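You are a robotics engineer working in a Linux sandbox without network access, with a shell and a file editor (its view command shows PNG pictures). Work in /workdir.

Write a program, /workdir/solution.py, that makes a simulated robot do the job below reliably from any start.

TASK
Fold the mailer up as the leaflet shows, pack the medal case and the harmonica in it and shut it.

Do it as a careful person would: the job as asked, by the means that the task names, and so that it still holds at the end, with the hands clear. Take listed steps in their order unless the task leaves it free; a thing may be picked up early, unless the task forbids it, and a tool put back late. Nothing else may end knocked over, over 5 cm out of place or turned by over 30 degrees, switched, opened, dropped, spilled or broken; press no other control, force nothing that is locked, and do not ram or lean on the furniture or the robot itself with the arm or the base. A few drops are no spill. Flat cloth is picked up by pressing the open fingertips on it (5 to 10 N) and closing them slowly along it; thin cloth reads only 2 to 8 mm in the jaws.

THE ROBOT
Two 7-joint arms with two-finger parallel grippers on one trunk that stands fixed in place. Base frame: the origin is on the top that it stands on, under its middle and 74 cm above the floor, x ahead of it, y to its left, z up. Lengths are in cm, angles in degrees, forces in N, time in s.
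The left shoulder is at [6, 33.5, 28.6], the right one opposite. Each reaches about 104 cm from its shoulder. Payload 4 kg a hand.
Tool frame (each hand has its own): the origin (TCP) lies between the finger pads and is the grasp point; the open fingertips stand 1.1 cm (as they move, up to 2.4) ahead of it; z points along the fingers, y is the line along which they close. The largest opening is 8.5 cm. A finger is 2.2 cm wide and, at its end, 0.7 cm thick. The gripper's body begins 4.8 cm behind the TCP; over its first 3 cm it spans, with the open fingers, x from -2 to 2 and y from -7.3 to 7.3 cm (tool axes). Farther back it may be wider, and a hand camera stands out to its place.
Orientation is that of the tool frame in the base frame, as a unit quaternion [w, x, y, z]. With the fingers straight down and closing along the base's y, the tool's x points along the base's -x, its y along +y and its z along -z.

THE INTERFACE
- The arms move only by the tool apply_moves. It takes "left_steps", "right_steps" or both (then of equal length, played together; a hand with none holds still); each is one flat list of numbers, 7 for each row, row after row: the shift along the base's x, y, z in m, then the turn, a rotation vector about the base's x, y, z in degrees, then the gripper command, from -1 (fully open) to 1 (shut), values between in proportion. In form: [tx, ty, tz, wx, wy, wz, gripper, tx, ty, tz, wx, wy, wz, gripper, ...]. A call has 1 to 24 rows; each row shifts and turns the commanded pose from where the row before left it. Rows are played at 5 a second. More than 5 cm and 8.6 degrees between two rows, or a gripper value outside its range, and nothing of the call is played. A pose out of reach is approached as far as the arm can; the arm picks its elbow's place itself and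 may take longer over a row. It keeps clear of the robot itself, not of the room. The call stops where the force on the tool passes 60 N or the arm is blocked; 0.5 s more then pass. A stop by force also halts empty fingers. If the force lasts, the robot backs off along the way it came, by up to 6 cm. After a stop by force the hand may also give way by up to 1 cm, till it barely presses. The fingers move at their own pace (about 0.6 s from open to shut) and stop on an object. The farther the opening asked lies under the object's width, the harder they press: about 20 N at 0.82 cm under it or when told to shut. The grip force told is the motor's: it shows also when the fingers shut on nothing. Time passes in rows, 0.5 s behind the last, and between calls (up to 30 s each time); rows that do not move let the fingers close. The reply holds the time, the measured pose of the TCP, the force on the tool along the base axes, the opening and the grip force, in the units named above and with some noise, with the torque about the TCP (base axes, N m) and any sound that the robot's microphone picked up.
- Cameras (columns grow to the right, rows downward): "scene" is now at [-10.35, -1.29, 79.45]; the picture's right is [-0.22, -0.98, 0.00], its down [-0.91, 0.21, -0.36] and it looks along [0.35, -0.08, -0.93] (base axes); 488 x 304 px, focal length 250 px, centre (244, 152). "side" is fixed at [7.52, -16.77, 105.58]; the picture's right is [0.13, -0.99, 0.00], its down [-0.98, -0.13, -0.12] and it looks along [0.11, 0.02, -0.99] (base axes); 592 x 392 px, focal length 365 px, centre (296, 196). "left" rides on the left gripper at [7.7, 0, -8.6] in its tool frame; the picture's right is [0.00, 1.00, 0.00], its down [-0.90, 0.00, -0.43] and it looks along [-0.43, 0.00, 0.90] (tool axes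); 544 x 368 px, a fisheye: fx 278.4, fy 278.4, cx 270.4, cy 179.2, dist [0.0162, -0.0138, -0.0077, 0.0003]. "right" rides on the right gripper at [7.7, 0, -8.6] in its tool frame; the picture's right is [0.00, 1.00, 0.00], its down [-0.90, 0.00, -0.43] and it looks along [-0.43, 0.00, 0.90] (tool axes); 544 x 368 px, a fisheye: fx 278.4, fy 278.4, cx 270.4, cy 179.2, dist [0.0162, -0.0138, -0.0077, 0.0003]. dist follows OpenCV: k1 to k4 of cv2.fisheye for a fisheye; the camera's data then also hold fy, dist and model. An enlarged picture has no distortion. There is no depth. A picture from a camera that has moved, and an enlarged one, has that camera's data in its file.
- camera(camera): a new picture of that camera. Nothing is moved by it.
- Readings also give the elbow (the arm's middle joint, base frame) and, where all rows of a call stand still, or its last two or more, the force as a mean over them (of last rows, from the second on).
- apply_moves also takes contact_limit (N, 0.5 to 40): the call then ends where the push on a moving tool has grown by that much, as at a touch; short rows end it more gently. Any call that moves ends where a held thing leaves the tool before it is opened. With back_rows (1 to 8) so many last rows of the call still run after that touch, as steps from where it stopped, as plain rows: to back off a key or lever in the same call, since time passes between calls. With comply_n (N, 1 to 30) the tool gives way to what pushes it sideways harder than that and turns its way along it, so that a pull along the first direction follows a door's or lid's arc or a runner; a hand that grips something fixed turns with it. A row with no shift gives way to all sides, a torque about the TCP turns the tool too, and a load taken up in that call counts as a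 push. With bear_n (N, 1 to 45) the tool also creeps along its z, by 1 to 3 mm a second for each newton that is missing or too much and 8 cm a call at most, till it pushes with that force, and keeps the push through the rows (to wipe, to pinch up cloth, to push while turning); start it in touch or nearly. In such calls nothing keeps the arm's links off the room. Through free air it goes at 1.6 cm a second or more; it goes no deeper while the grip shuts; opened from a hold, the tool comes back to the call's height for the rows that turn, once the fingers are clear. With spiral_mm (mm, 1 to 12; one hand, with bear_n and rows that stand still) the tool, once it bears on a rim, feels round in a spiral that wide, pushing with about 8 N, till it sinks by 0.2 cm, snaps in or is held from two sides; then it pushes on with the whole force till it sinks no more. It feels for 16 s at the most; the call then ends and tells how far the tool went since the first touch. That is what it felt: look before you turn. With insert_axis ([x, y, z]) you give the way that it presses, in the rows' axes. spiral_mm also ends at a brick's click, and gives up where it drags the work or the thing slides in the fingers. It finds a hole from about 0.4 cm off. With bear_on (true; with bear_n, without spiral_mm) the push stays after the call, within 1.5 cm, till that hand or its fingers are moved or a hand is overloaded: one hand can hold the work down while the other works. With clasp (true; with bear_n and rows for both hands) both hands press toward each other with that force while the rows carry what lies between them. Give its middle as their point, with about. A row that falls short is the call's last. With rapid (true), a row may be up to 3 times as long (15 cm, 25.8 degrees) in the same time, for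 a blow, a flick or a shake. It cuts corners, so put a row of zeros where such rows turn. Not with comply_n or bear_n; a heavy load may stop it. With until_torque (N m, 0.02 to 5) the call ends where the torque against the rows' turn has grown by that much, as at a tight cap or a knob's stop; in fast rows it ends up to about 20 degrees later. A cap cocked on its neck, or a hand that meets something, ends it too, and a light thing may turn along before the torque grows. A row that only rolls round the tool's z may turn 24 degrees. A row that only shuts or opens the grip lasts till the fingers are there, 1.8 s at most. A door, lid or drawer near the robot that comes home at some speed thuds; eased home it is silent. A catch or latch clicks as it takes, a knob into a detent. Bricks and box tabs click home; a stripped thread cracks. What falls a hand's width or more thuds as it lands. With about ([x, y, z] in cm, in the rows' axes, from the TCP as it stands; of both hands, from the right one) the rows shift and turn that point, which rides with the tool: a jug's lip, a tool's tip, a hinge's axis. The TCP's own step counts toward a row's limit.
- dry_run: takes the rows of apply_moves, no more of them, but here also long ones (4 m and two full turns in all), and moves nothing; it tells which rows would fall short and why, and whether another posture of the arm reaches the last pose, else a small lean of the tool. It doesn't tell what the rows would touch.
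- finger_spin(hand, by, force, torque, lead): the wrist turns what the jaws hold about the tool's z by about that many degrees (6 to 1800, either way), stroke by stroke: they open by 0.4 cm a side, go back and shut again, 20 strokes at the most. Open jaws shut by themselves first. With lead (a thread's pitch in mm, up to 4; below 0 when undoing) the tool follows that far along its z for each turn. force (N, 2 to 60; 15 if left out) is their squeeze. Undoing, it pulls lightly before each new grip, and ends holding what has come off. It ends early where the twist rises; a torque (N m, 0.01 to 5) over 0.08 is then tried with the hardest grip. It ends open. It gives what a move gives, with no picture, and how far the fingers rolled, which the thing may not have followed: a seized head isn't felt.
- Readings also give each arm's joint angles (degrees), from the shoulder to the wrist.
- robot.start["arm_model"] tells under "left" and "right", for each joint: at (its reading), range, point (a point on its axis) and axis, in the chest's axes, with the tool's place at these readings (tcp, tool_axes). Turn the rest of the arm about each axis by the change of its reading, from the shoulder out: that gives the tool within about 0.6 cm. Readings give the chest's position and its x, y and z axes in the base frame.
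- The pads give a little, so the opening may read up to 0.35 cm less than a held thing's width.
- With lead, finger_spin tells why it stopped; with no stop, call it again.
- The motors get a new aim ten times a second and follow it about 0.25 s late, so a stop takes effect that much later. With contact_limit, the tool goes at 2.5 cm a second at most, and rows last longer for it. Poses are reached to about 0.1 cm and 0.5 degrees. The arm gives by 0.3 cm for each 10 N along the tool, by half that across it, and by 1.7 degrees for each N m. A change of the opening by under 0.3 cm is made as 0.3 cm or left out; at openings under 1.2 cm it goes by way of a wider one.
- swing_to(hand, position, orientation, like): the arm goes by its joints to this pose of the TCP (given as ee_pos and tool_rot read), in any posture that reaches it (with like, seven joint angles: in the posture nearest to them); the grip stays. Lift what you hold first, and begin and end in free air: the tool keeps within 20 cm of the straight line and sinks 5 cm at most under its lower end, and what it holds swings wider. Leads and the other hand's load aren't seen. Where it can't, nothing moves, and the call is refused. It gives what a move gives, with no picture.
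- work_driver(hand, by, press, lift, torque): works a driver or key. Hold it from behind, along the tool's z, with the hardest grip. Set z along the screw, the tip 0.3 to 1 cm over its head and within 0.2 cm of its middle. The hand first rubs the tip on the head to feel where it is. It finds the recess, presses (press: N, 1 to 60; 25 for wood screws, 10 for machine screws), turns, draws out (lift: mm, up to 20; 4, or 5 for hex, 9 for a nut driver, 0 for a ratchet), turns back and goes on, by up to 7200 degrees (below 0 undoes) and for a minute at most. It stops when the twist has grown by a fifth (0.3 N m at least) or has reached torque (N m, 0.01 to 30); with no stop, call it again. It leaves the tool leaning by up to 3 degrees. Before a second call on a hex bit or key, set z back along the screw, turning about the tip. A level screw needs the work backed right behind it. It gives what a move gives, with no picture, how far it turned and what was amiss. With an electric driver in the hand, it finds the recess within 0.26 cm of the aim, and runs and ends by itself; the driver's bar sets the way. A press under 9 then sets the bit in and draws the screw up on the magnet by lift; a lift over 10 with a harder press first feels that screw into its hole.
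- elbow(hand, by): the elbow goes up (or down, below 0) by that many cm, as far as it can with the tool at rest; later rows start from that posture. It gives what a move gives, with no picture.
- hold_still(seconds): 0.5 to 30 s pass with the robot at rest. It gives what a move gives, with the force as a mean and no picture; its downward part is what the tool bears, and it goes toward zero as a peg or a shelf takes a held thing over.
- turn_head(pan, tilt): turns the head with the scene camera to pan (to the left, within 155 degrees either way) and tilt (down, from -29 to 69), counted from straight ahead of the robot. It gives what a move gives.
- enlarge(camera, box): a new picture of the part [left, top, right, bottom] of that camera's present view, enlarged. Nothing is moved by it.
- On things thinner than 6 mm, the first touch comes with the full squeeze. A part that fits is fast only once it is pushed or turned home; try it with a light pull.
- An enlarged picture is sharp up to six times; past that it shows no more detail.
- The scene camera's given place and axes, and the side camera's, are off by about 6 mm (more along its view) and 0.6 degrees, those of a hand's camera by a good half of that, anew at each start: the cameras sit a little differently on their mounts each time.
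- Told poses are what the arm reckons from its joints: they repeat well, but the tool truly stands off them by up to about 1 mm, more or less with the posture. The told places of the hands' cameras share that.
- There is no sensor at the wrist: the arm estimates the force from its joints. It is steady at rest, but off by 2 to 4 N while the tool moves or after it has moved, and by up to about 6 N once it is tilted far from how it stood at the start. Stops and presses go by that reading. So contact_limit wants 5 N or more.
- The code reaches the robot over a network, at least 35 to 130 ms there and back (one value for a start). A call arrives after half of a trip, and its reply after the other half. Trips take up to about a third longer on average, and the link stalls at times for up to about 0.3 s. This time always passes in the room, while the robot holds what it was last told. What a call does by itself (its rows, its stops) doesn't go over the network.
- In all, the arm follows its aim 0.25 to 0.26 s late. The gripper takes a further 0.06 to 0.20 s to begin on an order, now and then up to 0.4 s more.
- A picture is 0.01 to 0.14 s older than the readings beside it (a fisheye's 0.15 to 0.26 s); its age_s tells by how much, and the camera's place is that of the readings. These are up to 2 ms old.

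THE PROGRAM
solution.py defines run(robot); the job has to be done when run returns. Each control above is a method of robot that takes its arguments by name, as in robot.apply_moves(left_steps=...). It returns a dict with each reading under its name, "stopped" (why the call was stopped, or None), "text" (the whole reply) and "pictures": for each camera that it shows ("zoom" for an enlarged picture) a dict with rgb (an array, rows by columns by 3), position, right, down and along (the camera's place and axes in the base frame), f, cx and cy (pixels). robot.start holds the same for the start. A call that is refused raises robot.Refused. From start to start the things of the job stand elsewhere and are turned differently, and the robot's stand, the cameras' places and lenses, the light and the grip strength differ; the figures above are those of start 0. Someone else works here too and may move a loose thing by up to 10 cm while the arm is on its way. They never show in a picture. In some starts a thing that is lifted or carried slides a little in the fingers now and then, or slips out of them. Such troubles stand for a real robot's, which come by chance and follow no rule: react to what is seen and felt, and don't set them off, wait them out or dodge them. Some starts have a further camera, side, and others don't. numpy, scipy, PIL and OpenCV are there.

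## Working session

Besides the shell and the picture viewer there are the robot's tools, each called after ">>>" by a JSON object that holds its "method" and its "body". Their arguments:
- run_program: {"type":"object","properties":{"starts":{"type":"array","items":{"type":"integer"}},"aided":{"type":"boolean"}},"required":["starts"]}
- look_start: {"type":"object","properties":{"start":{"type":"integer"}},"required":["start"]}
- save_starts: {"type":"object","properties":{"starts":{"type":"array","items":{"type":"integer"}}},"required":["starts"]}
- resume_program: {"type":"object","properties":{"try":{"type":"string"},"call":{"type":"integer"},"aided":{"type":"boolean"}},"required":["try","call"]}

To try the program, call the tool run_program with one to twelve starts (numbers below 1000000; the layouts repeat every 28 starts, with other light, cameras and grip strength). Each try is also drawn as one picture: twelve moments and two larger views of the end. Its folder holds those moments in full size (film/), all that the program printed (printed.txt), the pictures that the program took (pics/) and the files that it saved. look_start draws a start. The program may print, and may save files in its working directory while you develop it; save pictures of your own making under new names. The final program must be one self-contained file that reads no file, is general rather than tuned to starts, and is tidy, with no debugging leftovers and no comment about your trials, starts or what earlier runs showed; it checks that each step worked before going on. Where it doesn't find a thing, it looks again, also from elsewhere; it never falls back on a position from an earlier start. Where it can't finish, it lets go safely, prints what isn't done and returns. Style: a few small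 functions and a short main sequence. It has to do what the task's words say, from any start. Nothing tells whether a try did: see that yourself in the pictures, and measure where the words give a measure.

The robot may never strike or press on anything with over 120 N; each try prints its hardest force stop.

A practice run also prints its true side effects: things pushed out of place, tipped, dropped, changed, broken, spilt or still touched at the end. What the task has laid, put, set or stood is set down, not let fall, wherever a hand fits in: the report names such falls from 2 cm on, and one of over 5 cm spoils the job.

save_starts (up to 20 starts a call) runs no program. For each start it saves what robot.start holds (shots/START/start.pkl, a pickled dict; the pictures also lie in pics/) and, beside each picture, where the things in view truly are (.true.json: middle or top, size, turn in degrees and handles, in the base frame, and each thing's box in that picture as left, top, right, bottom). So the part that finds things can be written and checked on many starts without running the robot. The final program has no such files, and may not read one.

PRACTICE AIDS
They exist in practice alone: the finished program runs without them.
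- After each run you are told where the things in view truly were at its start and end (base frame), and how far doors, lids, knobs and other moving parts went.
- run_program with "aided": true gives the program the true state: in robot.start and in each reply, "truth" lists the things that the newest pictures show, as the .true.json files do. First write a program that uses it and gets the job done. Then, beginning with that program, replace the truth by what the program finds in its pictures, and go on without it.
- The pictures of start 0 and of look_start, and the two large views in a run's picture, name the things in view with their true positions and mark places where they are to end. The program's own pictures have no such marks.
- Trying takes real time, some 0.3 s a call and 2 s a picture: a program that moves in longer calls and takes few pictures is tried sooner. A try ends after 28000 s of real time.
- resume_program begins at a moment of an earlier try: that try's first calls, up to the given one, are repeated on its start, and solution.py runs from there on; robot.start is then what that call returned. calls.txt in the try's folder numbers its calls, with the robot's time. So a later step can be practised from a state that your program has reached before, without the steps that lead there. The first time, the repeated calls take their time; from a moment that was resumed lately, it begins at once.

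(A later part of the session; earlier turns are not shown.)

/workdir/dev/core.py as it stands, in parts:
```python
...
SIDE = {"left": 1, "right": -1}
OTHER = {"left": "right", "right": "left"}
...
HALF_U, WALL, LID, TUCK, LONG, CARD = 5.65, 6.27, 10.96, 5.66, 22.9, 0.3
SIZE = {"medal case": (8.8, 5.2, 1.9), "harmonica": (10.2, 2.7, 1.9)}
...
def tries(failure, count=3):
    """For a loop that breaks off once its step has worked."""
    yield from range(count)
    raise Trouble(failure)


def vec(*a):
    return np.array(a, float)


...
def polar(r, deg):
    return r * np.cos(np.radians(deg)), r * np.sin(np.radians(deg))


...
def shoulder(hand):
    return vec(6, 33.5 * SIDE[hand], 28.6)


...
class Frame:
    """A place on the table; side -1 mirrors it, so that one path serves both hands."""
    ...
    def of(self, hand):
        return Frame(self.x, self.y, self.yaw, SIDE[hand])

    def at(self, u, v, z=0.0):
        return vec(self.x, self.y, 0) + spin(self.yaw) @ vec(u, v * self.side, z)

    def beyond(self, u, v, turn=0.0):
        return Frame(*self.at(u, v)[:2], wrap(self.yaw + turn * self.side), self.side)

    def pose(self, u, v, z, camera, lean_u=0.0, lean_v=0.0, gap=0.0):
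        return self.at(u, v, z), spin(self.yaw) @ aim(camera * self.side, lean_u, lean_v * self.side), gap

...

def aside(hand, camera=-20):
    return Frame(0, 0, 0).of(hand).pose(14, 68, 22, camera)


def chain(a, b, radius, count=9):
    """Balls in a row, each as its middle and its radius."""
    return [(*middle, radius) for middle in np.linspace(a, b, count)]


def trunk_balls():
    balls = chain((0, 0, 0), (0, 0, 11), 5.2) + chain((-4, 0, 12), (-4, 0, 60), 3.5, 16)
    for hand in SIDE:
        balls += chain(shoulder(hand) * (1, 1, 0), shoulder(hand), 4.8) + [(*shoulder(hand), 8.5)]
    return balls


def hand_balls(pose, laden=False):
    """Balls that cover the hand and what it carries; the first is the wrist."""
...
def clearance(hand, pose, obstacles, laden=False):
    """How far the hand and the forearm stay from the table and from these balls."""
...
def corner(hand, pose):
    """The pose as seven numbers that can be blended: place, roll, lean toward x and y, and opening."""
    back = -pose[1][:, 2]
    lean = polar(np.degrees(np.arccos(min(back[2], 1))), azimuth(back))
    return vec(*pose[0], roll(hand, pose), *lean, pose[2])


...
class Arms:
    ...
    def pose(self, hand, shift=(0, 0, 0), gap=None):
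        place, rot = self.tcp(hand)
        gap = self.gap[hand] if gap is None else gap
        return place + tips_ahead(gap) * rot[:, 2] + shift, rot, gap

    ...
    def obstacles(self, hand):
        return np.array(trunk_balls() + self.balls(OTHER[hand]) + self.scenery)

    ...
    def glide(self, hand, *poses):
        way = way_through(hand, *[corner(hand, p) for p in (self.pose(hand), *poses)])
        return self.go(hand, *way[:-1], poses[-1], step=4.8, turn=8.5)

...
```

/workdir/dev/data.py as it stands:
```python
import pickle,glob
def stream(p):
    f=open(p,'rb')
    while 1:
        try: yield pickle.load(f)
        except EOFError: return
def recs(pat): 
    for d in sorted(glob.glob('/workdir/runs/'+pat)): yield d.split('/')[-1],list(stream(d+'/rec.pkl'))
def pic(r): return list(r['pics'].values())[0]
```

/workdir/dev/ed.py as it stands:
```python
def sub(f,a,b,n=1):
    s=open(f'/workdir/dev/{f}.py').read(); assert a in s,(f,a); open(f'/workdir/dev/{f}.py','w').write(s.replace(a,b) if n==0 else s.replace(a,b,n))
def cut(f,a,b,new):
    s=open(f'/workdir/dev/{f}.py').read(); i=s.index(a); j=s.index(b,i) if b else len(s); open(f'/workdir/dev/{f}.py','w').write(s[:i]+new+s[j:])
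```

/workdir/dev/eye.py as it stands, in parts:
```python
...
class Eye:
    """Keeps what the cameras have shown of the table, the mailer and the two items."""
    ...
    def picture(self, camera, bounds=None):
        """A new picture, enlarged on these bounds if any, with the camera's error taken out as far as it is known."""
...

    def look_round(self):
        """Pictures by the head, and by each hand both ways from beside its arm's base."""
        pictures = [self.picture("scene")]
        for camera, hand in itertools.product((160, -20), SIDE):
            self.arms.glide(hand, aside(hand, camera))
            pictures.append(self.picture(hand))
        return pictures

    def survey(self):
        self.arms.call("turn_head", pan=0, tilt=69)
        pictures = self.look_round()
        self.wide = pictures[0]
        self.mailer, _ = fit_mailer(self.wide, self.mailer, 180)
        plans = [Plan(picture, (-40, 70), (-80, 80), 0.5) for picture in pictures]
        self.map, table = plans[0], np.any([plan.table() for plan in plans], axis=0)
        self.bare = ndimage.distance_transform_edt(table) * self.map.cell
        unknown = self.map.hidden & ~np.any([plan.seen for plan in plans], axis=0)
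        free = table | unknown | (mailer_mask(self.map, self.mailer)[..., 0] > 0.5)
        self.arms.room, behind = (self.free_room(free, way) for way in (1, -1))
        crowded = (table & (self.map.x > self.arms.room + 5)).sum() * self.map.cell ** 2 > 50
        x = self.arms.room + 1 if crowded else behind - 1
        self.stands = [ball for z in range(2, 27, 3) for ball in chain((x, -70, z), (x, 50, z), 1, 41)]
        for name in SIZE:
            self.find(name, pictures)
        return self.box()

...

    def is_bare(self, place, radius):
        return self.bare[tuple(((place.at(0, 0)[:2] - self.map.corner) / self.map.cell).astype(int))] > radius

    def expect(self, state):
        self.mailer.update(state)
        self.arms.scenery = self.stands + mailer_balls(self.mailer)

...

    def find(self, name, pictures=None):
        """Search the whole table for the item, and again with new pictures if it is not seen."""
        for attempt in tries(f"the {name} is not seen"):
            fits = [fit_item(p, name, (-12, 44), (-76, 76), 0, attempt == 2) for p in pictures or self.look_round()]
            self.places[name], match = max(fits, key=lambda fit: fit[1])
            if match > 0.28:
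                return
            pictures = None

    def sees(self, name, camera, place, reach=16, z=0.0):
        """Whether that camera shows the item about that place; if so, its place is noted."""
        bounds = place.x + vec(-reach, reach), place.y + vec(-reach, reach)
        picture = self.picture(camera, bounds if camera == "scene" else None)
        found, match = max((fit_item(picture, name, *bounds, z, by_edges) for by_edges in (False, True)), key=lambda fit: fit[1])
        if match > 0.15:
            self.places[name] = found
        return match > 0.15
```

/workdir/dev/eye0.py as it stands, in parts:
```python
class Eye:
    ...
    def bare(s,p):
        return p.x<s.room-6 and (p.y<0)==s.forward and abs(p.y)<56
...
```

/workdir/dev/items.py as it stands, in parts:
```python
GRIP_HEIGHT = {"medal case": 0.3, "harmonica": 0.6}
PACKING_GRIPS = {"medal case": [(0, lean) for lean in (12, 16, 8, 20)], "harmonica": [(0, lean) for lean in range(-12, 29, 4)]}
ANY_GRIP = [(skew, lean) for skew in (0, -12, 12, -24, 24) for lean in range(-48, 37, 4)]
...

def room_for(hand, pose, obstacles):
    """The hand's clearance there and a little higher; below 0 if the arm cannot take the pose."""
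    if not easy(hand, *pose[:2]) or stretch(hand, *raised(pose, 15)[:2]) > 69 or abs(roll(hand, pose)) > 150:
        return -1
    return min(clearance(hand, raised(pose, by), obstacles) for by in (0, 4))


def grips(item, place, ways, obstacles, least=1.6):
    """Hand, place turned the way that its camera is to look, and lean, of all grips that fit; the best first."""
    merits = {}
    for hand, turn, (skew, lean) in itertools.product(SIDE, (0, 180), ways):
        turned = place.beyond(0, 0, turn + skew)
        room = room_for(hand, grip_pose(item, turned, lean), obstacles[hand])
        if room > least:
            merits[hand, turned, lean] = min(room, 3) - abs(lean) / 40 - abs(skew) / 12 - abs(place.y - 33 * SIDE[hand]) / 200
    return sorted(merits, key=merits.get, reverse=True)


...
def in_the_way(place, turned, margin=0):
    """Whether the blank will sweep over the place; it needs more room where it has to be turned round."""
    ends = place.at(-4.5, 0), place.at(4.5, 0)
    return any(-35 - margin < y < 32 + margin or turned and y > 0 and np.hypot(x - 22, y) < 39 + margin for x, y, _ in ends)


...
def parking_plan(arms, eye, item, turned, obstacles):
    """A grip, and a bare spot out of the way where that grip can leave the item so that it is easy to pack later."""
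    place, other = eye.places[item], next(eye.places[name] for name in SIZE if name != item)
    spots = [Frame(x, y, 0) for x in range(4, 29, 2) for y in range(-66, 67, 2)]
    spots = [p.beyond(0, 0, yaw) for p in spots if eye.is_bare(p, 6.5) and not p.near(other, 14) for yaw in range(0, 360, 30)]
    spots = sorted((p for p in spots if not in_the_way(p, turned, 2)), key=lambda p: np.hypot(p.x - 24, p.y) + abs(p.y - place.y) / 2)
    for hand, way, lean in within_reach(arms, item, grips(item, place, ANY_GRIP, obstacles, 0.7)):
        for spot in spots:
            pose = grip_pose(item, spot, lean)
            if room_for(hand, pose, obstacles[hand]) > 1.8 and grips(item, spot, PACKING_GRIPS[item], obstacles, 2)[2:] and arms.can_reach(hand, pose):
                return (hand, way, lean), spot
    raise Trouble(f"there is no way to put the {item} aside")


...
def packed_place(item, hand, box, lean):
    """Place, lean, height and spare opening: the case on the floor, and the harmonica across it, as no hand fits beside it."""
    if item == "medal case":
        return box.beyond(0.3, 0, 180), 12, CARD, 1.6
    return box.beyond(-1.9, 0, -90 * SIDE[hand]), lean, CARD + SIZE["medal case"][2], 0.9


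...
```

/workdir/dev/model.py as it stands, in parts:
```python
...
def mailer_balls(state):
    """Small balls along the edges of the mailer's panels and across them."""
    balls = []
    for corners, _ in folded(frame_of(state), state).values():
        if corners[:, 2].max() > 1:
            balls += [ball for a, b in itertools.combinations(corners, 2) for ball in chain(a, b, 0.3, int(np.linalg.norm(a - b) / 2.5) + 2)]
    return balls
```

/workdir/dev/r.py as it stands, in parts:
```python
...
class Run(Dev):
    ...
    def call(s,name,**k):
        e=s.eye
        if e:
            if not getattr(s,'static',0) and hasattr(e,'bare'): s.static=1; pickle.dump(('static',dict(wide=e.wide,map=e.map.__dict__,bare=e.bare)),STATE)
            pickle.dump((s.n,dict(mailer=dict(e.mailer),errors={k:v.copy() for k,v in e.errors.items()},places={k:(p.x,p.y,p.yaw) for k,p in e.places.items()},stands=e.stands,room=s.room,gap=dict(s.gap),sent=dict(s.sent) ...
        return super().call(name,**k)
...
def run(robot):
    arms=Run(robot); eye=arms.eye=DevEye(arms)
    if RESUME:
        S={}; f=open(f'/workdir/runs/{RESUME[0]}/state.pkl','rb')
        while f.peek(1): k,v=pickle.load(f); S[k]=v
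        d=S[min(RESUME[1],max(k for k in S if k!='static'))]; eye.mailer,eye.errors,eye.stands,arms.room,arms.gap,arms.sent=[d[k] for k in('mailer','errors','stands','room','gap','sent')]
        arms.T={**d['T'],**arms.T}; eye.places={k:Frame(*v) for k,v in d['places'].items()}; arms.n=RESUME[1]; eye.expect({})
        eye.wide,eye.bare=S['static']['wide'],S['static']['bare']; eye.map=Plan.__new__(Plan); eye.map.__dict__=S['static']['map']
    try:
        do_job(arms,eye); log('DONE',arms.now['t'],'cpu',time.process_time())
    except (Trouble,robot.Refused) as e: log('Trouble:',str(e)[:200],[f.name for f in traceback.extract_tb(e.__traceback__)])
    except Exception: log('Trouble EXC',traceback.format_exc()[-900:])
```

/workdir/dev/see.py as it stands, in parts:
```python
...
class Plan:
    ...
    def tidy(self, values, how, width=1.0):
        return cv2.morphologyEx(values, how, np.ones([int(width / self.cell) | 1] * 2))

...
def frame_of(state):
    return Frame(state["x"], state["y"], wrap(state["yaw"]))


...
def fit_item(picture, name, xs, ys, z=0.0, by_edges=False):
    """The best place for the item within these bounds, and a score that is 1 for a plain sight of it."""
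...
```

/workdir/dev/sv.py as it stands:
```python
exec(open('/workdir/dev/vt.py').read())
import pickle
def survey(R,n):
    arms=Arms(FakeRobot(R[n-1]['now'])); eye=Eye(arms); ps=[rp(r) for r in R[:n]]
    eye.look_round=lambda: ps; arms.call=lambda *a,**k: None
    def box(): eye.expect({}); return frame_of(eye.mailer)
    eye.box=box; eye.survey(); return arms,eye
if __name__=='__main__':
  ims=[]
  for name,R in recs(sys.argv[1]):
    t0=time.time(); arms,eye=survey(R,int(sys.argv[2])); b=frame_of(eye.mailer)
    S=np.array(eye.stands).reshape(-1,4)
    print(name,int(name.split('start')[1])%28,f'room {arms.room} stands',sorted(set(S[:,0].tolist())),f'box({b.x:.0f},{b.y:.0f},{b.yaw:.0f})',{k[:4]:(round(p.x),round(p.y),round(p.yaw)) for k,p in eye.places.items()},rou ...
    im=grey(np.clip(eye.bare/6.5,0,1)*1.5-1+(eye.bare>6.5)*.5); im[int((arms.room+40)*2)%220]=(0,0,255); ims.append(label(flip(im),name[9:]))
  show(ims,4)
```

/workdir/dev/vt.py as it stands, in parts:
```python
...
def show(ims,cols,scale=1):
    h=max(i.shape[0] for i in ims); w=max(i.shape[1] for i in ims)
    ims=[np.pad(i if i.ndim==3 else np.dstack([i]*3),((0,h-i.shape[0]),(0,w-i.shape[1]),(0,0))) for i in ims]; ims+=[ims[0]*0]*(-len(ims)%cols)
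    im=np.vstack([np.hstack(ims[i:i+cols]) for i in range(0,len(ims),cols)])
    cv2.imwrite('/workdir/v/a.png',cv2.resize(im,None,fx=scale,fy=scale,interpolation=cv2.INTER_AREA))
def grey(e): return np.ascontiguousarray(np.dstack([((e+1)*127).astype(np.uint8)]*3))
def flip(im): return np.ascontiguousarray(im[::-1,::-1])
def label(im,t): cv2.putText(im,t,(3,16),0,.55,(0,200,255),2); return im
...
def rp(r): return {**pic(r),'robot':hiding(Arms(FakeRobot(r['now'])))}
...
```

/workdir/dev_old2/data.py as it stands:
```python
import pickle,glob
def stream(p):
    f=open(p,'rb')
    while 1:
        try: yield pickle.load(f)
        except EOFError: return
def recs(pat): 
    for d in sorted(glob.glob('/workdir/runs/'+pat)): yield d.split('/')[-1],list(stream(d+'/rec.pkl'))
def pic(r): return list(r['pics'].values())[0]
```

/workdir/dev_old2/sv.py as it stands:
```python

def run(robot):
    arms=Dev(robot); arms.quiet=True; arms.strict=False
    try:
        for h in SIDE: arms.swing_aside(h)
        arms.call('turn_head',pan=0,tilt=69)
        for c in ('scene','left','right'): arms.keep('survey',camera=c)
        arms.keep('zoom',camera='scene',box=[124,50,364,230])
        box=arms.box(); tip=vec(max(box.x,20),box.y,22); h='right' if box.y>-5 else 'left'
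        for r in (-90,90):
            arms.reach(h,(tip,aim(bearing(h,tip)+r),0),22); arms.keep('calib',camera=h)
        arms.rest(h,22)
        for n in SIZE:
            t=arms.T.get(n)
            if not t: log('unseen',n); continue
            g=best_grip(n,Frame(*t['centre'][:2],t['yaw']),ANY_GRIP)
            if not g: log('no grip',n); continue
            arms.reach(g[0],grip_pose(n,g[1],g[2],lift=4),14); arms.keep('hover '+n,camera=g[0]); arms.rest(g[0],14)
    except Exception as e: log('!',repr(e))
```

View /workdir/v/a.png

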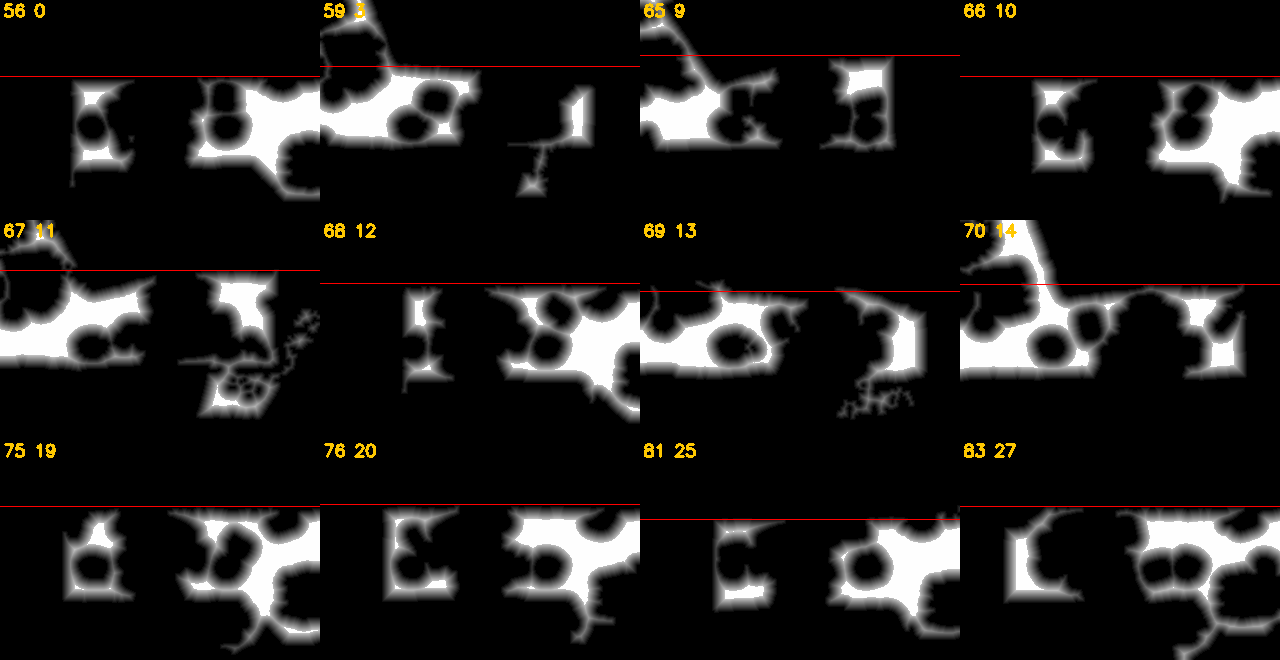

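```bash
cd /workdir && cat > /tmp/g.py <<'E'
exec(open('/workdir/dev/vt.py').read())
aside_b={h:[*hand_balls(aside(h)),*chain(hand_balls(aside(h))[0,:3],(10,40*SIDE[h],70),5),*chain((10,40*SIDE[h],70),shoulder(h),6)] for h in SIDE}
def gp(item,place,lean,across,along,spare):
    gap=SIZE[item][1]+spare
    return place.pose(along,0,GRIP_HEIGHT[item]+abs(polar(1.1,lean)[1])+abs(polar(gap/2,across)[1]),0,lean,across,gap)
for s,it,p,x in ((10,'harmonica',(1.7,24.1,167),-19),(25,'harmonica',(14.6,33.5,-76),-19),(20,'medal case',(5,-18.7,-76),-12),(27,'medal case',(4.1,-17.8,107),-12),(6,'medal case',(7,-11,-136),-12),(17,'medal case',(8,-23,16),-19),(9,'harmonica',(16.6,-34.7,-72),38)):
    ob={h:np.array(trunk_balls()+aside_b[OTHER[h]]+[b for z in range(2,27,3) for b in chain((x,-70,z),(x,50,z),1,41)]) for h in SIDE}
    print(s,it)
    for across in (0,10,20):
      for along in (0,2):
        res=[]
        for h,turn,skew,lean,sg,sa in itertools.product(SIDE,(0,180),(0,-12,12,-24,24),range(-48,37,4),{1,-1} if across else {1},{1,-1} if along else {1}):
            r=room_for(h,gp(it,Frame(*p).beyond(sa*along,0,turn+skew),lean,sg*across,0,3),ob[h])
            if r>.7: res.append((round(min(r,3)-abs(lean)/40-abs(skew)/12,1),round(float(r),1),h,turn,skew,lean,sg*across))
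        res.sort(reverse=True); print('   across',across,'along',along,len(res),[r[1:] for r in res[:2]])
E
python /tmp/g.py
```

```text
10 harmonica
   across 0 along 0 10 [(1.7, 'right', 0, -24, -48, 0), (1.7, 'left', 0, -24, -48, 0)]
   across 0 along 2 31 [(1.5, 'right', 0, -12, -48, 0), (1.5, 'left', 0, -12, -48, 0)]
   across 10 along 0 37 [(2.4, 'right', 0, -24, -48, 10), (2.4, 'left', 0, -24, -48, 10)]
   across 10 along 2 88 [(2.1, 'right', 0, -12, -44, 10), (2.1, 'left', 0, -12, -44, 10)]
   across 20 along 0 86 [(2.9, 'left', 180, 12, -24, -20), (2.9, 'left', 0, 12, 24, 20)]
   across 20 along 2 203 [(3.4, 'left', 180, 12, -20, -20), (3.4, 'left', 0, 12, 20, 20)]
25 harmonica
   across 0 along 0 22 [(1.1, 'right', 180, 12, -48, 0), (1.1, 'left', 180, 12, -48, 0)]
   across 0 along 2 48 [(1.6, 'right', 180, 0, -40, 0), (1.6, 'left', 180, 0, -40, 0)]
   across 10 along 0 52 [(0.8, 'right', 180, 0, -44, -10), (0.8, 'left', 180, 0, -44, -10)]
   across 10 along 2 108 [(2.1, 'right', 180, 0, -44, -10), (2.1, 'left', 180, 0, -44, -10)]
   across 20 along 0 72 [(1.2, 'right', 180, 0, -32, -20), (1.2, 'left', 180, 0, -32, -20)]
   across 20 along 2 166 [(2.7, 'right', 180, 0, -48, -20), (2.7, 'left', 180, 0, -48, -20)]
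20 medal case
   across 0 along 0 20 [(1.0, 'left', 0, 0, -4, 0), (1.0, 'left', 0, 0, -8, 0)]
   across 0 along 2 45 [(1.2, 'left', 0, 0, 0, 0), (1.2, 'left', 0, 0, -4, 0)]
   across 10 along 0 57 [(3.6, 'left', 0, 0, -12, 10), (3.3, 'left', 0, 0, -16, 10)]
   across 10 along 2 117 [(3.1, 'left', 0, 0, -4, 10), (4.0, 'left', 0, 0, -8, 10)]
   across 20 along 0 104 [(3.6, 'left', 0, 0, -8, 20), (4.4, 'left', 0, 0, -12, 20)]
   across 20 along 2 195 [(3.2, 'left', 0, 0, 0, 20), (4.2, 'left', 0, 0, -4, 20)]
27 medal case
   across 0 along 0 19 [(0.9, 'left', 180, 0, -4, 0), (0.8, 'left', 180, 0, 0, 0)]
   across 0 along 2 38 [(0.9, 'left', 180, 0, 0, 0), (0.9, 'left', 180, 0, -8, 0)]
   across 10 along 0 63 [(3.4, 'left', 180, 0, -8, 10), (2.8, 'left', 180, 0, -12, 10)]
   across 10 along 2 122 [(3.7, 'left', 180, 0, -4, 10), (2.9, 'left', 180, 0, 0, 10)]
   across 20 along 0 107 [(3.4, 'left', 180, 0, -4, 20), (4.5, 'left', 180, 0, -8, 20)]
   across 20 along 2 217 [(4.0, 'left', 180, 0, 0, 20), (4.9, 'left', 180, 0, -4, 20)]
6 medal case
   across 0 along 0 77 [(0.9, 'left', 180, 0, -8, 0), (0.9, 'left', 0, 0, 8, 0)]
   across 0 along 2 194 [(1.5, 'left', 180, 0, 0, 0), (1.5, 'left', 0, 0, 0, 0)]
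   across 10 along 0 193 [(1.8, 'left', 180, 0, -8, -10), (1.8, 'left', 0, 0, 8, 10)]
   across 10 along 2 411 [(2.5, 'left', 180, 0, -4, -10), (2.5, 'left', 0, 0, 4, 10)]
   across 20 along 0 174 [(2.6, 'left', 180, 0, 0, -20), (2.6, 'left', 0, 0, 0, 20)]
   across 20 along 2 353 [(3.1, 'left', 180, 0, 4, -20), (3.0, 'left', 180, 0, 8, -20)]
17 medal case
   across 0 along 0 65 [(2.3, 'right', 180, 0, -48, 0), (2.3, 'left', 180, 0, -48, 0)]
   across 0 along 2 134 [(3.2, 'left', 0, 0, 24, 0), (2.9, 'left', 0, 0, 20, 0)]
   across 10 along 0 144 [(2.6, 'right', 180, 0, -40, -10), (2.6, 'left', 180, 0, -40, -10)]
   across 10 along 2 296 [(3.1, 'left', 0, 0, 16, 10), (3.4, 'left', 0, 0, 20, 10)]
   across 20 along 0 197 [(3.0, 'right', 180, 0, -36, -20), (3.0, 'right', 0, 0, 36, 20)]
   across 20 along 2 364 [(3.2, 'left', 180, 0, -8, -20), (3.2, 'left', 0, 0, 8, 20)]
9 harmonica
   across 0 along 0 17 [(2.9, 'right', 180, 0, -44, 0), (2.8, 'right', 180, 0, -40, 0)]
   across 0 along 2 38 [(4.1, 'right', 180, 0, -36, 0), (4.1, 'right', 0, 0, 36, 0)]
   across 10 along 0 45 [(3.0, 'right', 180, 0, -32, -10), (3.0, 'right', 0, 0, 32, 10)]
   across 10 along 2 90 [(4.3, 'right', 180, 0, -28, -10), (4.3, 'right', 0, 0, 28, 10)]
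   across 20 along 0 89 [(2.6, 'right', 180, 0, -24, -20), (2.6, 'right', 0, 0, 24, 20)]
   across 20 along 2 199 [(2.9, 'right', 180, 0, -20, -20), (2.9, 'right', 0, 0, 20, 20)]
```

```bash
cd /workdir && cat > /tmp/ed1.py <<'E'
exec(open('/workdir/dev/ed.py').read())
cut('items','PACKING_GRIPS = ','def room_for','''PACKING_GRIPS = {"medal case": [(0, (lean, 0)) for lean in (12, 16, 8, 20)], "harmonica": [(0, (lean, 0)) for lean in range(-12, 29, 4)]}
ANY_GRIP = list(itertools.product((0, -12, 12), itertools.product(range(-48, 37, 4), (0, -10, 10, -20, 20))))
SQUEEZE = -1.3


def grip_pose(item, place, lean, spare=3.0, lift=0.0):
    """Across the item, with the camera toward the place's u and the hand leaning toward u and v."""
    gap = SIZE[item][1] + spare
    return place.pose(0, 0, GRIP_HEIGHT[item] + vec(1.1, gap / 2) @ abs(np.sin(np.radians(lean))) + lift, 0, *lean, gap)


''')
sub('items','''            merits[hand, turned, lean] = min(room, 3) - abs(lean) / 40 - abs(skew) / 12 - abs(place.y - 33 * SIDE[hand]) / 200''',
'''            askew = abs(lean[0]) / 40 + abs(lean[1]) * SIZE[item][1] / 45 + abs(skew) / 12
            merits[hand, turned, lean] = min(room, 3) - askew - abs(place.y - 33 * SIDE[hand]) / 200''')
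sub('items','180), 12, CARD, 1.6','180), (12, 0), CARD, 1.6')
sub('core','''def aside(hand, camera=-20):
    return Frame(0, 0, 0).of(hand).pose(14, 68, 22, camera)''','''def aside(hand, camera=-20, x=14):
    return Frame(0, 0, 0).of(hand).pose(x, 68, 22, camera)''')
cut('eye','    def look_round','    def survey','''    def look_round(self, x=14):
        """Pictures by the head, and by each hand both ways from beside its arm's base."""
        pictures = [self.picture("scene")]
        for camera, hand in itertools.product((160, -20), SIDE):
            self.arms.glide(hand, aside(hand, camera, x))
            pictures.append(self.picture(hand))
        return pictures + [self.picture("scene")]

''')
sub('eye','''        self.arms.room, behind =''','''        self.top = ndimage.distance_transform_edt(self.map.tidy(free * 1.0, cv2.MORPH_CLOSE, 14)) * self.map.cell
        self.arms.room, behind =''')
cut('eye','    def is_bare','    def expect','''    def room_round(self, place, distances):
        """How far the place lies within the bare table or within the whole top, as that map tells it."""
        return ndimage.map_coordinates(distances, (place.at(0, 0)[:2, None] - self.map.corner[:, None]) / self.map.cell, order=0)[0]

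''')
sub('items','eye.is_bare(p, 6.5)','eye.room_round(p, eye.bare) > 6.5')
cut('eye','    def find(self','    def sees(','''    def find(self, name, pictures=None):
        """Search the whole table for the item, and again from other places if it is not seen."""
        for attempt in tries(f"the {name} is not seen"):
            fits = [fit_item(p, name, (-12, self.arms.room), (-76, 76)) for p in pictures or self.look_round((14, 24, 2)[attempt])]
            self.places[name], match = max(fits, key=lambda fit: fit[1] * (self.room_round(fit[0], self.top) > 2))
            if match > 0.28 and self.room_round(self.places[name], self.top) > 2:
                return
            pictures = None

''')
sub('r',"bare=e.bare)","bare=e.bare,top=e.top)")
sub('r',"eye.wide,eye.bare=","eye.top=S['static'].get('top'); eye.wide,eye.bare=")
E
python /tmp/ed1.py; cat > /tmp/f.py <<'E'
import sys; sys.argv=['']
__name__='x'
exec(open('/workdir/dev/sv.py').read())
ims=[]
for name,R in recs('112*'):
    R=[r for r in R if isinstance(r['tag'],list)]
    arms,eye=survey(R,5)
    im=grey(np.clip(eye.top/2,0,1)*1.2-1+(eye.bare>6.5)*.8); im[int((arms.room+40)*2)%220]=(0,0,255)
    for it in SIZE:
        t=R[4]['T'][it]['centre']; cv2.circle(im,(int((t[1]+80)*2),int((t[0]+40)*2)),4,(0,255,0),-1); s=f'{name[9:]} {it[:4]} {t[:2]}'
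        for gain in (1,1.45):
            s+=' |'
            for i,r in enumerate(R[:5]):
                p=rp(r); p['rgb']=np.clip(p['rgb']*(gain if i else 1.),0,255).astype(np.uint8)
                f,m=fit_item(p,it,(-12,arms.room),(-76,76))
                if m>.2 and (i or gain==1): s+=f" {'sLRLR'[i]}{m:.2f}{'' if np.hypot(f.x-t[0],f.y-t[1])<3.5 else f'X({f.x:.0f},{f.y:.0f};{eye.room_round(f,eye.top):.0f})'}"
        print(s,flush=True)
    ims.append(label(flip(im),name[9:]+' '+str(int(name[9:])%28)))
    turned=abs(frame_of(eye.mailer).yaw)>90; arms.can_reach=lambda *a:True
    for item in SIZE:
        t0=time.time(); p=eye.places[item]; ob={h:arms.obstacles(h) for h in SIDE}
        fit=grips(item,p,PACKING_GRIPS[item],ob)
        if fit and not in_the_way(p,turned): print('     stays',fit[0][0],fit[0][2]); continue
        try:
            (h,w,l),spot=parking_plan(arms,eye,item,turned,ob); eye.places[item]=spot; fit=grips(item,spot,PACKING_GRIPS[item],ob)
            print(f"     -> {h} way{w.yaw:.0f} lean{l} spot({spot.x:.0f},{spot.y:.0f},{spot.yaw:.0f}) then {fit[0][0]} {fit[0][2]} n{len(fit)} {time.time()-t0:.1f}s")
        except Trouble as e: print('     FAIL',len(grips(item,p,ANY_GRIP,ob)),time.time()-t0)
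show(ims,4)
E
time python /tmp/f.py
```

```text
56 meda [20.3, -32.7] | s0.67 R0.76 R0.60 | R0.83 R0.60
56 harm [0.8, 17.5] | s0.69 |
     -> right way-6 lean(24, 0) spot(24,-44,0) then right (12, 0) n3 0.7s
     -> right way20 lean(8, -10) spot(12,-52,-30) then right (16, 0) n4 0.9sTraceback (most recent call last):
  File "/tmp/f.py", line 7, in <module>
    arms,eye=survey(R,5)
             ~~~~~~^^^^^
  File "<string>", line 7, in survey
  File "<string>", line 62, in survey
  File "<string>", line 120, in find
TypeError: survey.<locals>.<lambda>() takes 0 positional arguments but 1 was given

real	0m21.809s
user	0m21.141s
sys	0m0.811s
```

View /workdir/v/a.png

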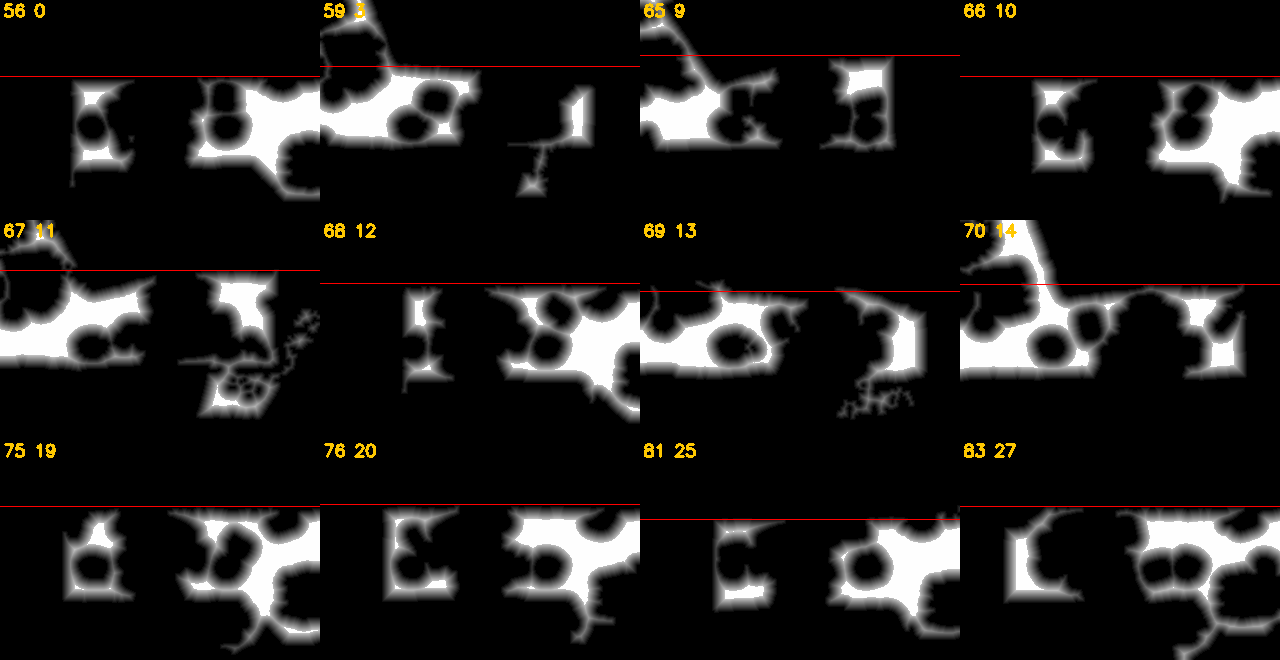

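```bash
cd /workdir && sed -i 's/eye.look_round=lambda: ps/eye.look_round=lambda *a: ps/' dev/sv.py && cat > /tmp/f2.py <<'E'
import sys; sys.argv=['']
__name__='x'
exec(open('/workdir/dev/sv.py').read())
Eye.find=lambda *a:None
ims=[]
for name,R in recs('112*'):
    R=[r for r in R if isinstance(r['tag'],list)]
    arms,eye=survey(R,5)
    im=grey(np.clip(eye.top/2,0,1)*1.2-1+(eye.bare>0)*.8); im[int((arms.room+40)*2)%220]=(0,0,255)
    for it in SIZE:
        t=R[4]['T'][it]['centre']; cv2.circle(im,(int((t[1]+80)*2),int((t[0]+40)*2)),4,(0,255,0),-1)
    ims.append(label(flip(im),name[9:]+' '+str(int(name[9:])%28)))
show(ims,4)
E
python /tmp/f2.py
```

```text
(no output)
```

View /workdir/v/a.png

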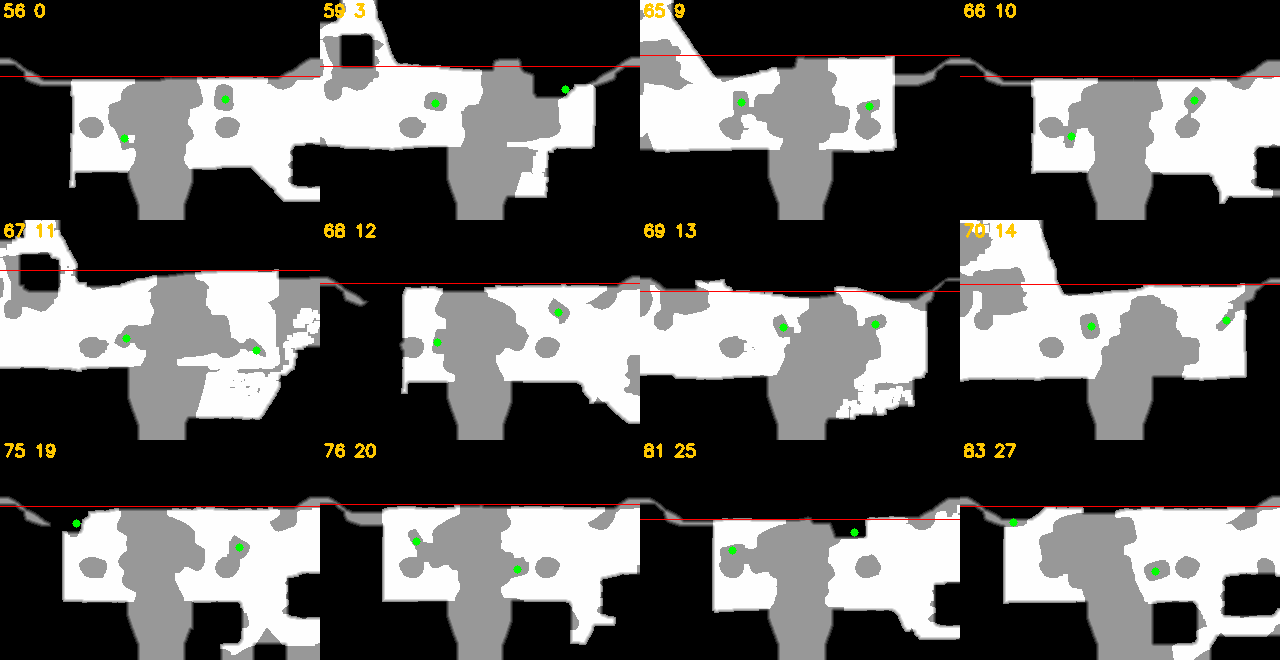

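```bash
cd /workdir && cat > /tmp/ed1.py <<'E'
exec(open('/workdir/dev/ed.py').read())
sub('eye','''        self.top = ndimage.distance_transform_edt(self.map.tidy(free * 1.0, cv2.MORPH_CLOSE, 14)) * self.map.cell
''','')
cut('eye','    def room_round','    def expect','''    def is_bare(self, place, radius):
        return self.bare[tuple(((place.at(0, 0)[:2] - self.map.corner) / self.map.cell).astype(int))] > radius

''')
sub('items','eye.room_round(p, eye.bare) > 6.5','eye.is_bare(p, 6.5)')
cut('eye','    def find(self','    def sees(','''    def find(self, name, pictures=None):
        """Search the whole table for the item, and again from other places and farther out if it is not seen."""
        for attempt in tries(f"the {name} is not seen"):
            fits = [fit_item(p, name, (-12, 32 + 5 * attempt), (-76, 76)) for p in pictures or self.look_round((14, 24, 2)[attempt])]
            self.places[name], match = max(fits, key=lambda fit: fit[1] - max(fit[0].x - 31, 0) / 25)
            if match > 0.28:
                return
            pictures = None

''')
sub('r',"bare=e.bare,top=e.top)","bare=e.bare)")
sub('r',"eye.top=S['static'].get('top'); eye.wide,eye.bare=","eye.wide,eye.bare=")
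E
python /tmp/ed1.py; sed -i 's/im=grey(np.clip(eye.top\/2,0,1)\*1.2-1+(eye.bare>6.5)\*.8)/im=grey(-1+(eye.bare>6.5)*.8)/; s/(-12,arms.room)/(-12,32)/; s/;{eye.room_round(f,eye.top):.0f}//' /tmp/f.py; time python /tmp/f.py
```

```text
56 meda [20.3, -32.7] | s0.67 R0.76 R0.60 | R0.83 R0.60
56 harm [0.8, 17.5] | s0.69 |
     -> right way-6 lean(24, 0) spot(24,-44,0) then right (12, 0) n3 0.7s
     -> right way20 lean(8, -10) spot(12,-52,-30) then right (16, 0) n4 0.8s
59 meda [18.3, 22.0] | s0.72 L0.67 L0.49 | L0.34 L0.42
59 harm [25.2, -42.7] | s0.46 R0.41 |
     -> left way77 lean(-28, 0) spot(26,44,-90) then left (12, 0) n3 3.5s
     -> right way-46 lean(12, -10) spot(16,-48,-30) then right (20, 0) n3 0.9s
65 meda [18.5, 29.3] | s0.73 L0.86 L0.70 | L0.86 L0.69
65 harm [16.6, -34.7] | s0.65 R0.60 R0.77 |
     -> left way4 lean(28, 0) spot(24,44,60) then left (12, 0) n3 1.9s
     -> right way106 lean(-44, 0) spot(12,52,120) then left (16, 0) n4 0.7s
66 meda [19.6, -37.5] | s0.75 R0.90 R0.72 | R0.50 R0.55
66 harm [1.7, 24.1] | s0.66 |
     -> right way-43 lean(24, 0) spot(22,-50,0) then right (8, 0) n4 0.9s
     -> right way168 lean(-12, 20) spot(6,-50,120) then right (20, 0) n3 0.9s
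67 meda [10.9, 16.7] | s0.69 L0.28X(25,74) |
67 harm [4.9, -48.4] | R0.62 R0.60 | R0.76 R0.72
     -> right way-35 lean(0, 0) spot(28,-48,0) then right (8, 0) n4 1.2s
     stays right (24, 0)
68 meda [23.7, -39.5] | s0.58 R0.84 R0.30 |
68 harm [8.6, 21.0] | s0.76 | L0.21X(-2,42) R0.31X(24,-39)
     -> right way54 lean(24, 0) spot(20,-52,0) then right (8, 0) n4 1.0s
     -> right way-5 lean(16, 0) spot(6,-52,-120) then right (16, 0) n4 0.8s
69 meda [16.2, 8.4] | s0.77 L0.42 | L0.41
69 harm [17.9, -37.8] | s0.68 R0.72 R0.80 | R0.69
     -> left way24 lean(0, 0) spot(10,60,0) then left (8, 0) n8 1.2s
     -> right way108 lean(-32, 0) spot(22,-50,60) then right (16, 0) n4 1.0s
70 meda [16.5, 14.1] | s0.72 L0.60 | L0.59
70 harm [19.5, -53.4] | R0.60 R0.37 |
     -> right way14 lean(-8, 0) spot(4,-56,120) then right (8, 0) n4 2.5s
     stays right (4, 0)
75 meda [16.4, -39.7] | s0.30 R0.80 R0.84 | R0.36 R0.44
75 harm [28.0, 41.8] | s0.44 |
     -> right way-134 lean(-48, 0) spot(28,-42,90) then right (12, 0) n3 0.7s
     stays left (-8, 0)
76 meda [5.0, -18.7] | s0.77 |
76 harm [19.0, 31.7] | s0.70 L0.43 L0.55 |
     -> left way-76 lean(-16, 10) spot(26,-40,-30) then right (12, 0) n3 1.4s
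     -> left way32 lean(24, 0) spot(20,42,0) then left (20, 0) n3 1.0s
81 meda [23.8, -27.5] | s0.78 R0.90 | R0.44
81 harm [14.6, 33.5] | s0.59 L0.79 L0.55 | R0.43X(23,-16)
     -> right way96 lean(28, 0) spot(24,-42,0) then right (12, 0) n3 2.9s
     -> left way103 lean(-48, -20) spot(18,-56,-120) then right (4, 0) n10 1.8s
83 meda [4.1, -17.8] | s0.83 |
83 harm [28.9, 53.2] | s0.44 |
     -> left way-74 lean(-16, 10) spot(26,-40,-30) then right (12, 0) n3 1.4s
     stays left (0, 0)
real	2m59.987s
user	2m59.114s
sys	0m1.032s
```

```bash
cd /workdir && cat > /tmp/d.py <<'E'
exec(open('/workdir/dev/vt.py').read())
import glob
for run in sorted(glob.glob('/workdir/runs/112*')):
    P=list(stream(f'{run}/paths.pkl')); S=dict(stream(f'{run}/state.pkl'))
    for n,paths,now,st_,opt,stack in P:
        for h,ps in paths.items():
            if 'reach' in stack and ps[-1][2] in (5.2-1.3,2.7-1.3):
                d=S[n]; ob=np.array(trunk_balls()); box=np.array(mailer_balls(d['mailer']) or [(0,0,-50,1)])
                lo=lambda p,z:(np.r_[p[0][:2],min(z,p[0][2])],*p[1:])
                print(run[-2:],n,stack[-4],h[0],'gap',round(ps[-1][2],1),'from',np.round(now[h][0]).tolist(),'to',np.round(ps[-1][0]).tolist(),'zmax',round(max(p[0][2] for p in ps)),'at z10: trunk %.1f box %.1f'%(min(clearance(h,lo(p,10),ob,True) for p in ps),min(clearance(h,lo(p,10),box,True) for p in ps)))
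E
python /tmp/d.py | grep -E "^(75|83|56|68)"
```

```text
56 31 g r gap 3.9 from [20.0, -32.0, 4.0] to [24.0, -38.0, 4.0] zmax 4 at z10: trunk 4.4 box 9.4
56 33 g r gap 3.9 from [24.0, -38.0, 4.0] to [24.0, -44.0, 4.0] zmax 4 at z10: trunk 7.3 box 9.1
56 61 g r gap 1.4 from [1.0, 18.0, 4.0] to [23.0, 0.0, 4.0] zmax 4 at z10: trunk 3.3 box 8.1
56 63 g r gap 1.4 from [23.0, 0.0, 4.0] to [24.0, -38.0, 4.0] zmax 4 at z10: trunk 7.2 box 9.4
56 65 g r gap 1.4 from [24.0, -38.0, 4.0] to [10.0, -50.0, 4.0] zmax 5 at z10: trunk 6.4 box 8.1
56 378 put_in r gap 3.9 from [24.0, -44.0, 4.0] to [24.0, -38.0, 17.0] zmax 17 at z10: trunk 8.6 box 12.8
56 380 put_in r gap 3.9 from [24.0, -38.0, 17.0] to [17.0, 0.0, 9.0] zmax 17 at z10: trunk 3.4 box -0.0
56 408 put_in r gap 1.4 from [10.0, -50.0, 4.0] to [24.0, -38.0, 17.0] zmax 17 at z10: trunk 5.7 box 12.7
56 410 put_in r gap 1.4 from [24.0, -38.0, 17.0] to [15.0, 0.0, 9.0] zmax 17 at z10: trunk 4.9 box -0.8
68 44 g r gap 3.9 from [24.0, -40.0, 4.0] to [22.0, -46.0, 4.0] zmax 4 at z10: trunk 6.6 box 8.9
68 46 g r gap 3.9 from [22.0, -46.0, 4.0] to [20.0, -52.0, 4.0] zmax 4 at z10: trunk 7.4 box 8.6
68 72 g r gap 1.4 from [10.0, 21.0, 4.0] to [23.0, 0.0, 4.0] zmax 4 at z10: trunk 3.7 box 9.8
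68 74 g r gap 1.4 from [23.0, 0.0, 4.0] to [24.0, -38.0, 4.0] zmax 4 at z10: trunk 7.3 box 9.5
68 76 g r gap 1.4 from [24.0, -38.0, 4.0] to [6.0, -52.0, 4.0] zmax 4 at z10: trunk 5.5 box 9.5
68 380 put_in r gap 3.9 from [21.0, -52.0, 3.0] to [24.0, -38.0, 17.0] zmax 17 at z10: trunk 8.3 box 12.9
68 382 put_in r gap 3.9 from [24.0, -38.0, 17.0] to [17.0, 0.0, 9.0] zmax 17 at z10: trunk 3.4 box -0.1
68 410 put_in r gap 1.4 from [7.0, -51.0, 4.0] to [24.0, -38.0, 17.0] zmax 17 at z10: trunk 4.6 box 12.8
68 412 put_in r gap 1.4 from [24.0, -38.0, 17.0] to [15.0, 0.0, 9.0] zmax 17 at z10: trunk 5.0 box -0.8
75 33 g r gap 3.9 from [16.0, -40.0, 4.0] to [22.0, -41.0, 4.0] zmax 5 at z10: trunk 4.0 box 7.0
75 35 g r gap 3.9 from [22.0, -41.0, 4.0] to [28.0, -42.0, 4.0] zmax 4 at z10: trunk 7.0 box 7.0
75 341 put_in r gap 3.9 from [28.0, -43.0, 4.0] to [24.0, -38.0, 17.0] zmax 17 at z10: trunk 8.6 box 12.8
75 344 leave r gap 3.9 from [21.0, -40.0, 9.0] to [17.0, -54.0, 26.0] zmax 27 at z10: trunk 5.8 box 14.0
75 346 leave r gap 3.9 from [17.0, -54.0, 26.0] to [14.0, -68.0, 22.0] zmax 26 at z10: trunk 11.0 box 15.0
75 376 put_in r gap 3.9 from [26.0, -41.0, 4.0] to [24.0, -38.0, 17.0] zmax 17 at z10: trunk 8.8 box 12.8
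75 378 put_in r gap 3.9 from [24.0, -38.0, 17.0] to [17.0, -0.0, 9.0] zmax 17 at z10: trunk 3.4 box 0.0
75 407 put_in l gap 1.4 from [28.0, 42.0, 4.0] to [24.0, 38.0, 17.0] zmax 17 at z10: trunk 8.7 box 13.3
75 409 put_in l gap 1.4 from [24.0, 38.0, 17.0] to [15.0, -0.0, 9.0] zmax 17 at z10: trunk 4.8 box -2.3
83 35 g l gap 3.9 from [4.0, -18.0, 4.0] to [16.0, -24.0, 15.0] zmax 15 at z10: trunk -1.7 box 11.8
83 37 g l gap 3.9 from [16.0, -24.0, 15.0] to [28.0, -42.0, 4.0] zmax 15 at z10: trunk 0.2 box 8.8
83 366 put_in r gap 3.9 from [28.0, -42.0, 4.0] to [24.0, -38.0, 17.0] zmax 17 at z10: trunk 8.6 box 12.8
83 368 put_in r gap 3.9 from [24.0, -38.0, 17.0] to [17.0, 0.0, 9.0] zmax 17 at z10: trunk 3.4 box 0.1
83 371 leave r gap 3.9 from [18.0, -31.0, 9.0] to [24.0, -38.0, 26.0] zmax 27 at z10: trunk 2.9 box 8.8
83 373 leave r gap 3.9 from [24.0, -38.0, 26.0] to [14.0, -68.0, 22.0] zmax 26 at z10: trunk 9.9 box 13.3
83 404 g r gap 3.9 from [22.0, -31.0, 4.0] to [24.0, -38.0, 4.0] zmax 4 at z10: trunk 6.8 box 7.8
83 406 g r gap 3.9 from [24.0, -38.0, 4.0] to [26.0, -38.0, 4.0] zmax 4 at z10: trunk 7.4 box 9.3
83 429 put_in r gap 3.9 from [26.0, -38.0, 3.0] to [24.0, -38.0, 17.0] zmax 17 at z10: trunk 8.7 box 12.8
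83 431 put_in r gap 3.9 from [24.0, -38.0, 17.0] to [17.0, 0.0, 9.0] zmax 17 at z10: trunk 3.4 box -0.0
83 459 put_in l gap 1.4 from [29.0, 54.0, 4.0] to [24.0, 38.0, 17.0] zmax 17 at z10: trunk 8.5 box 13.2
83 461 put_in l gap 1.4 from [24.0, 38.0, 17.0] to [15.0, 0.0, 9.0] zmax 17 at z10: trunk 4.8 box -1.6
```

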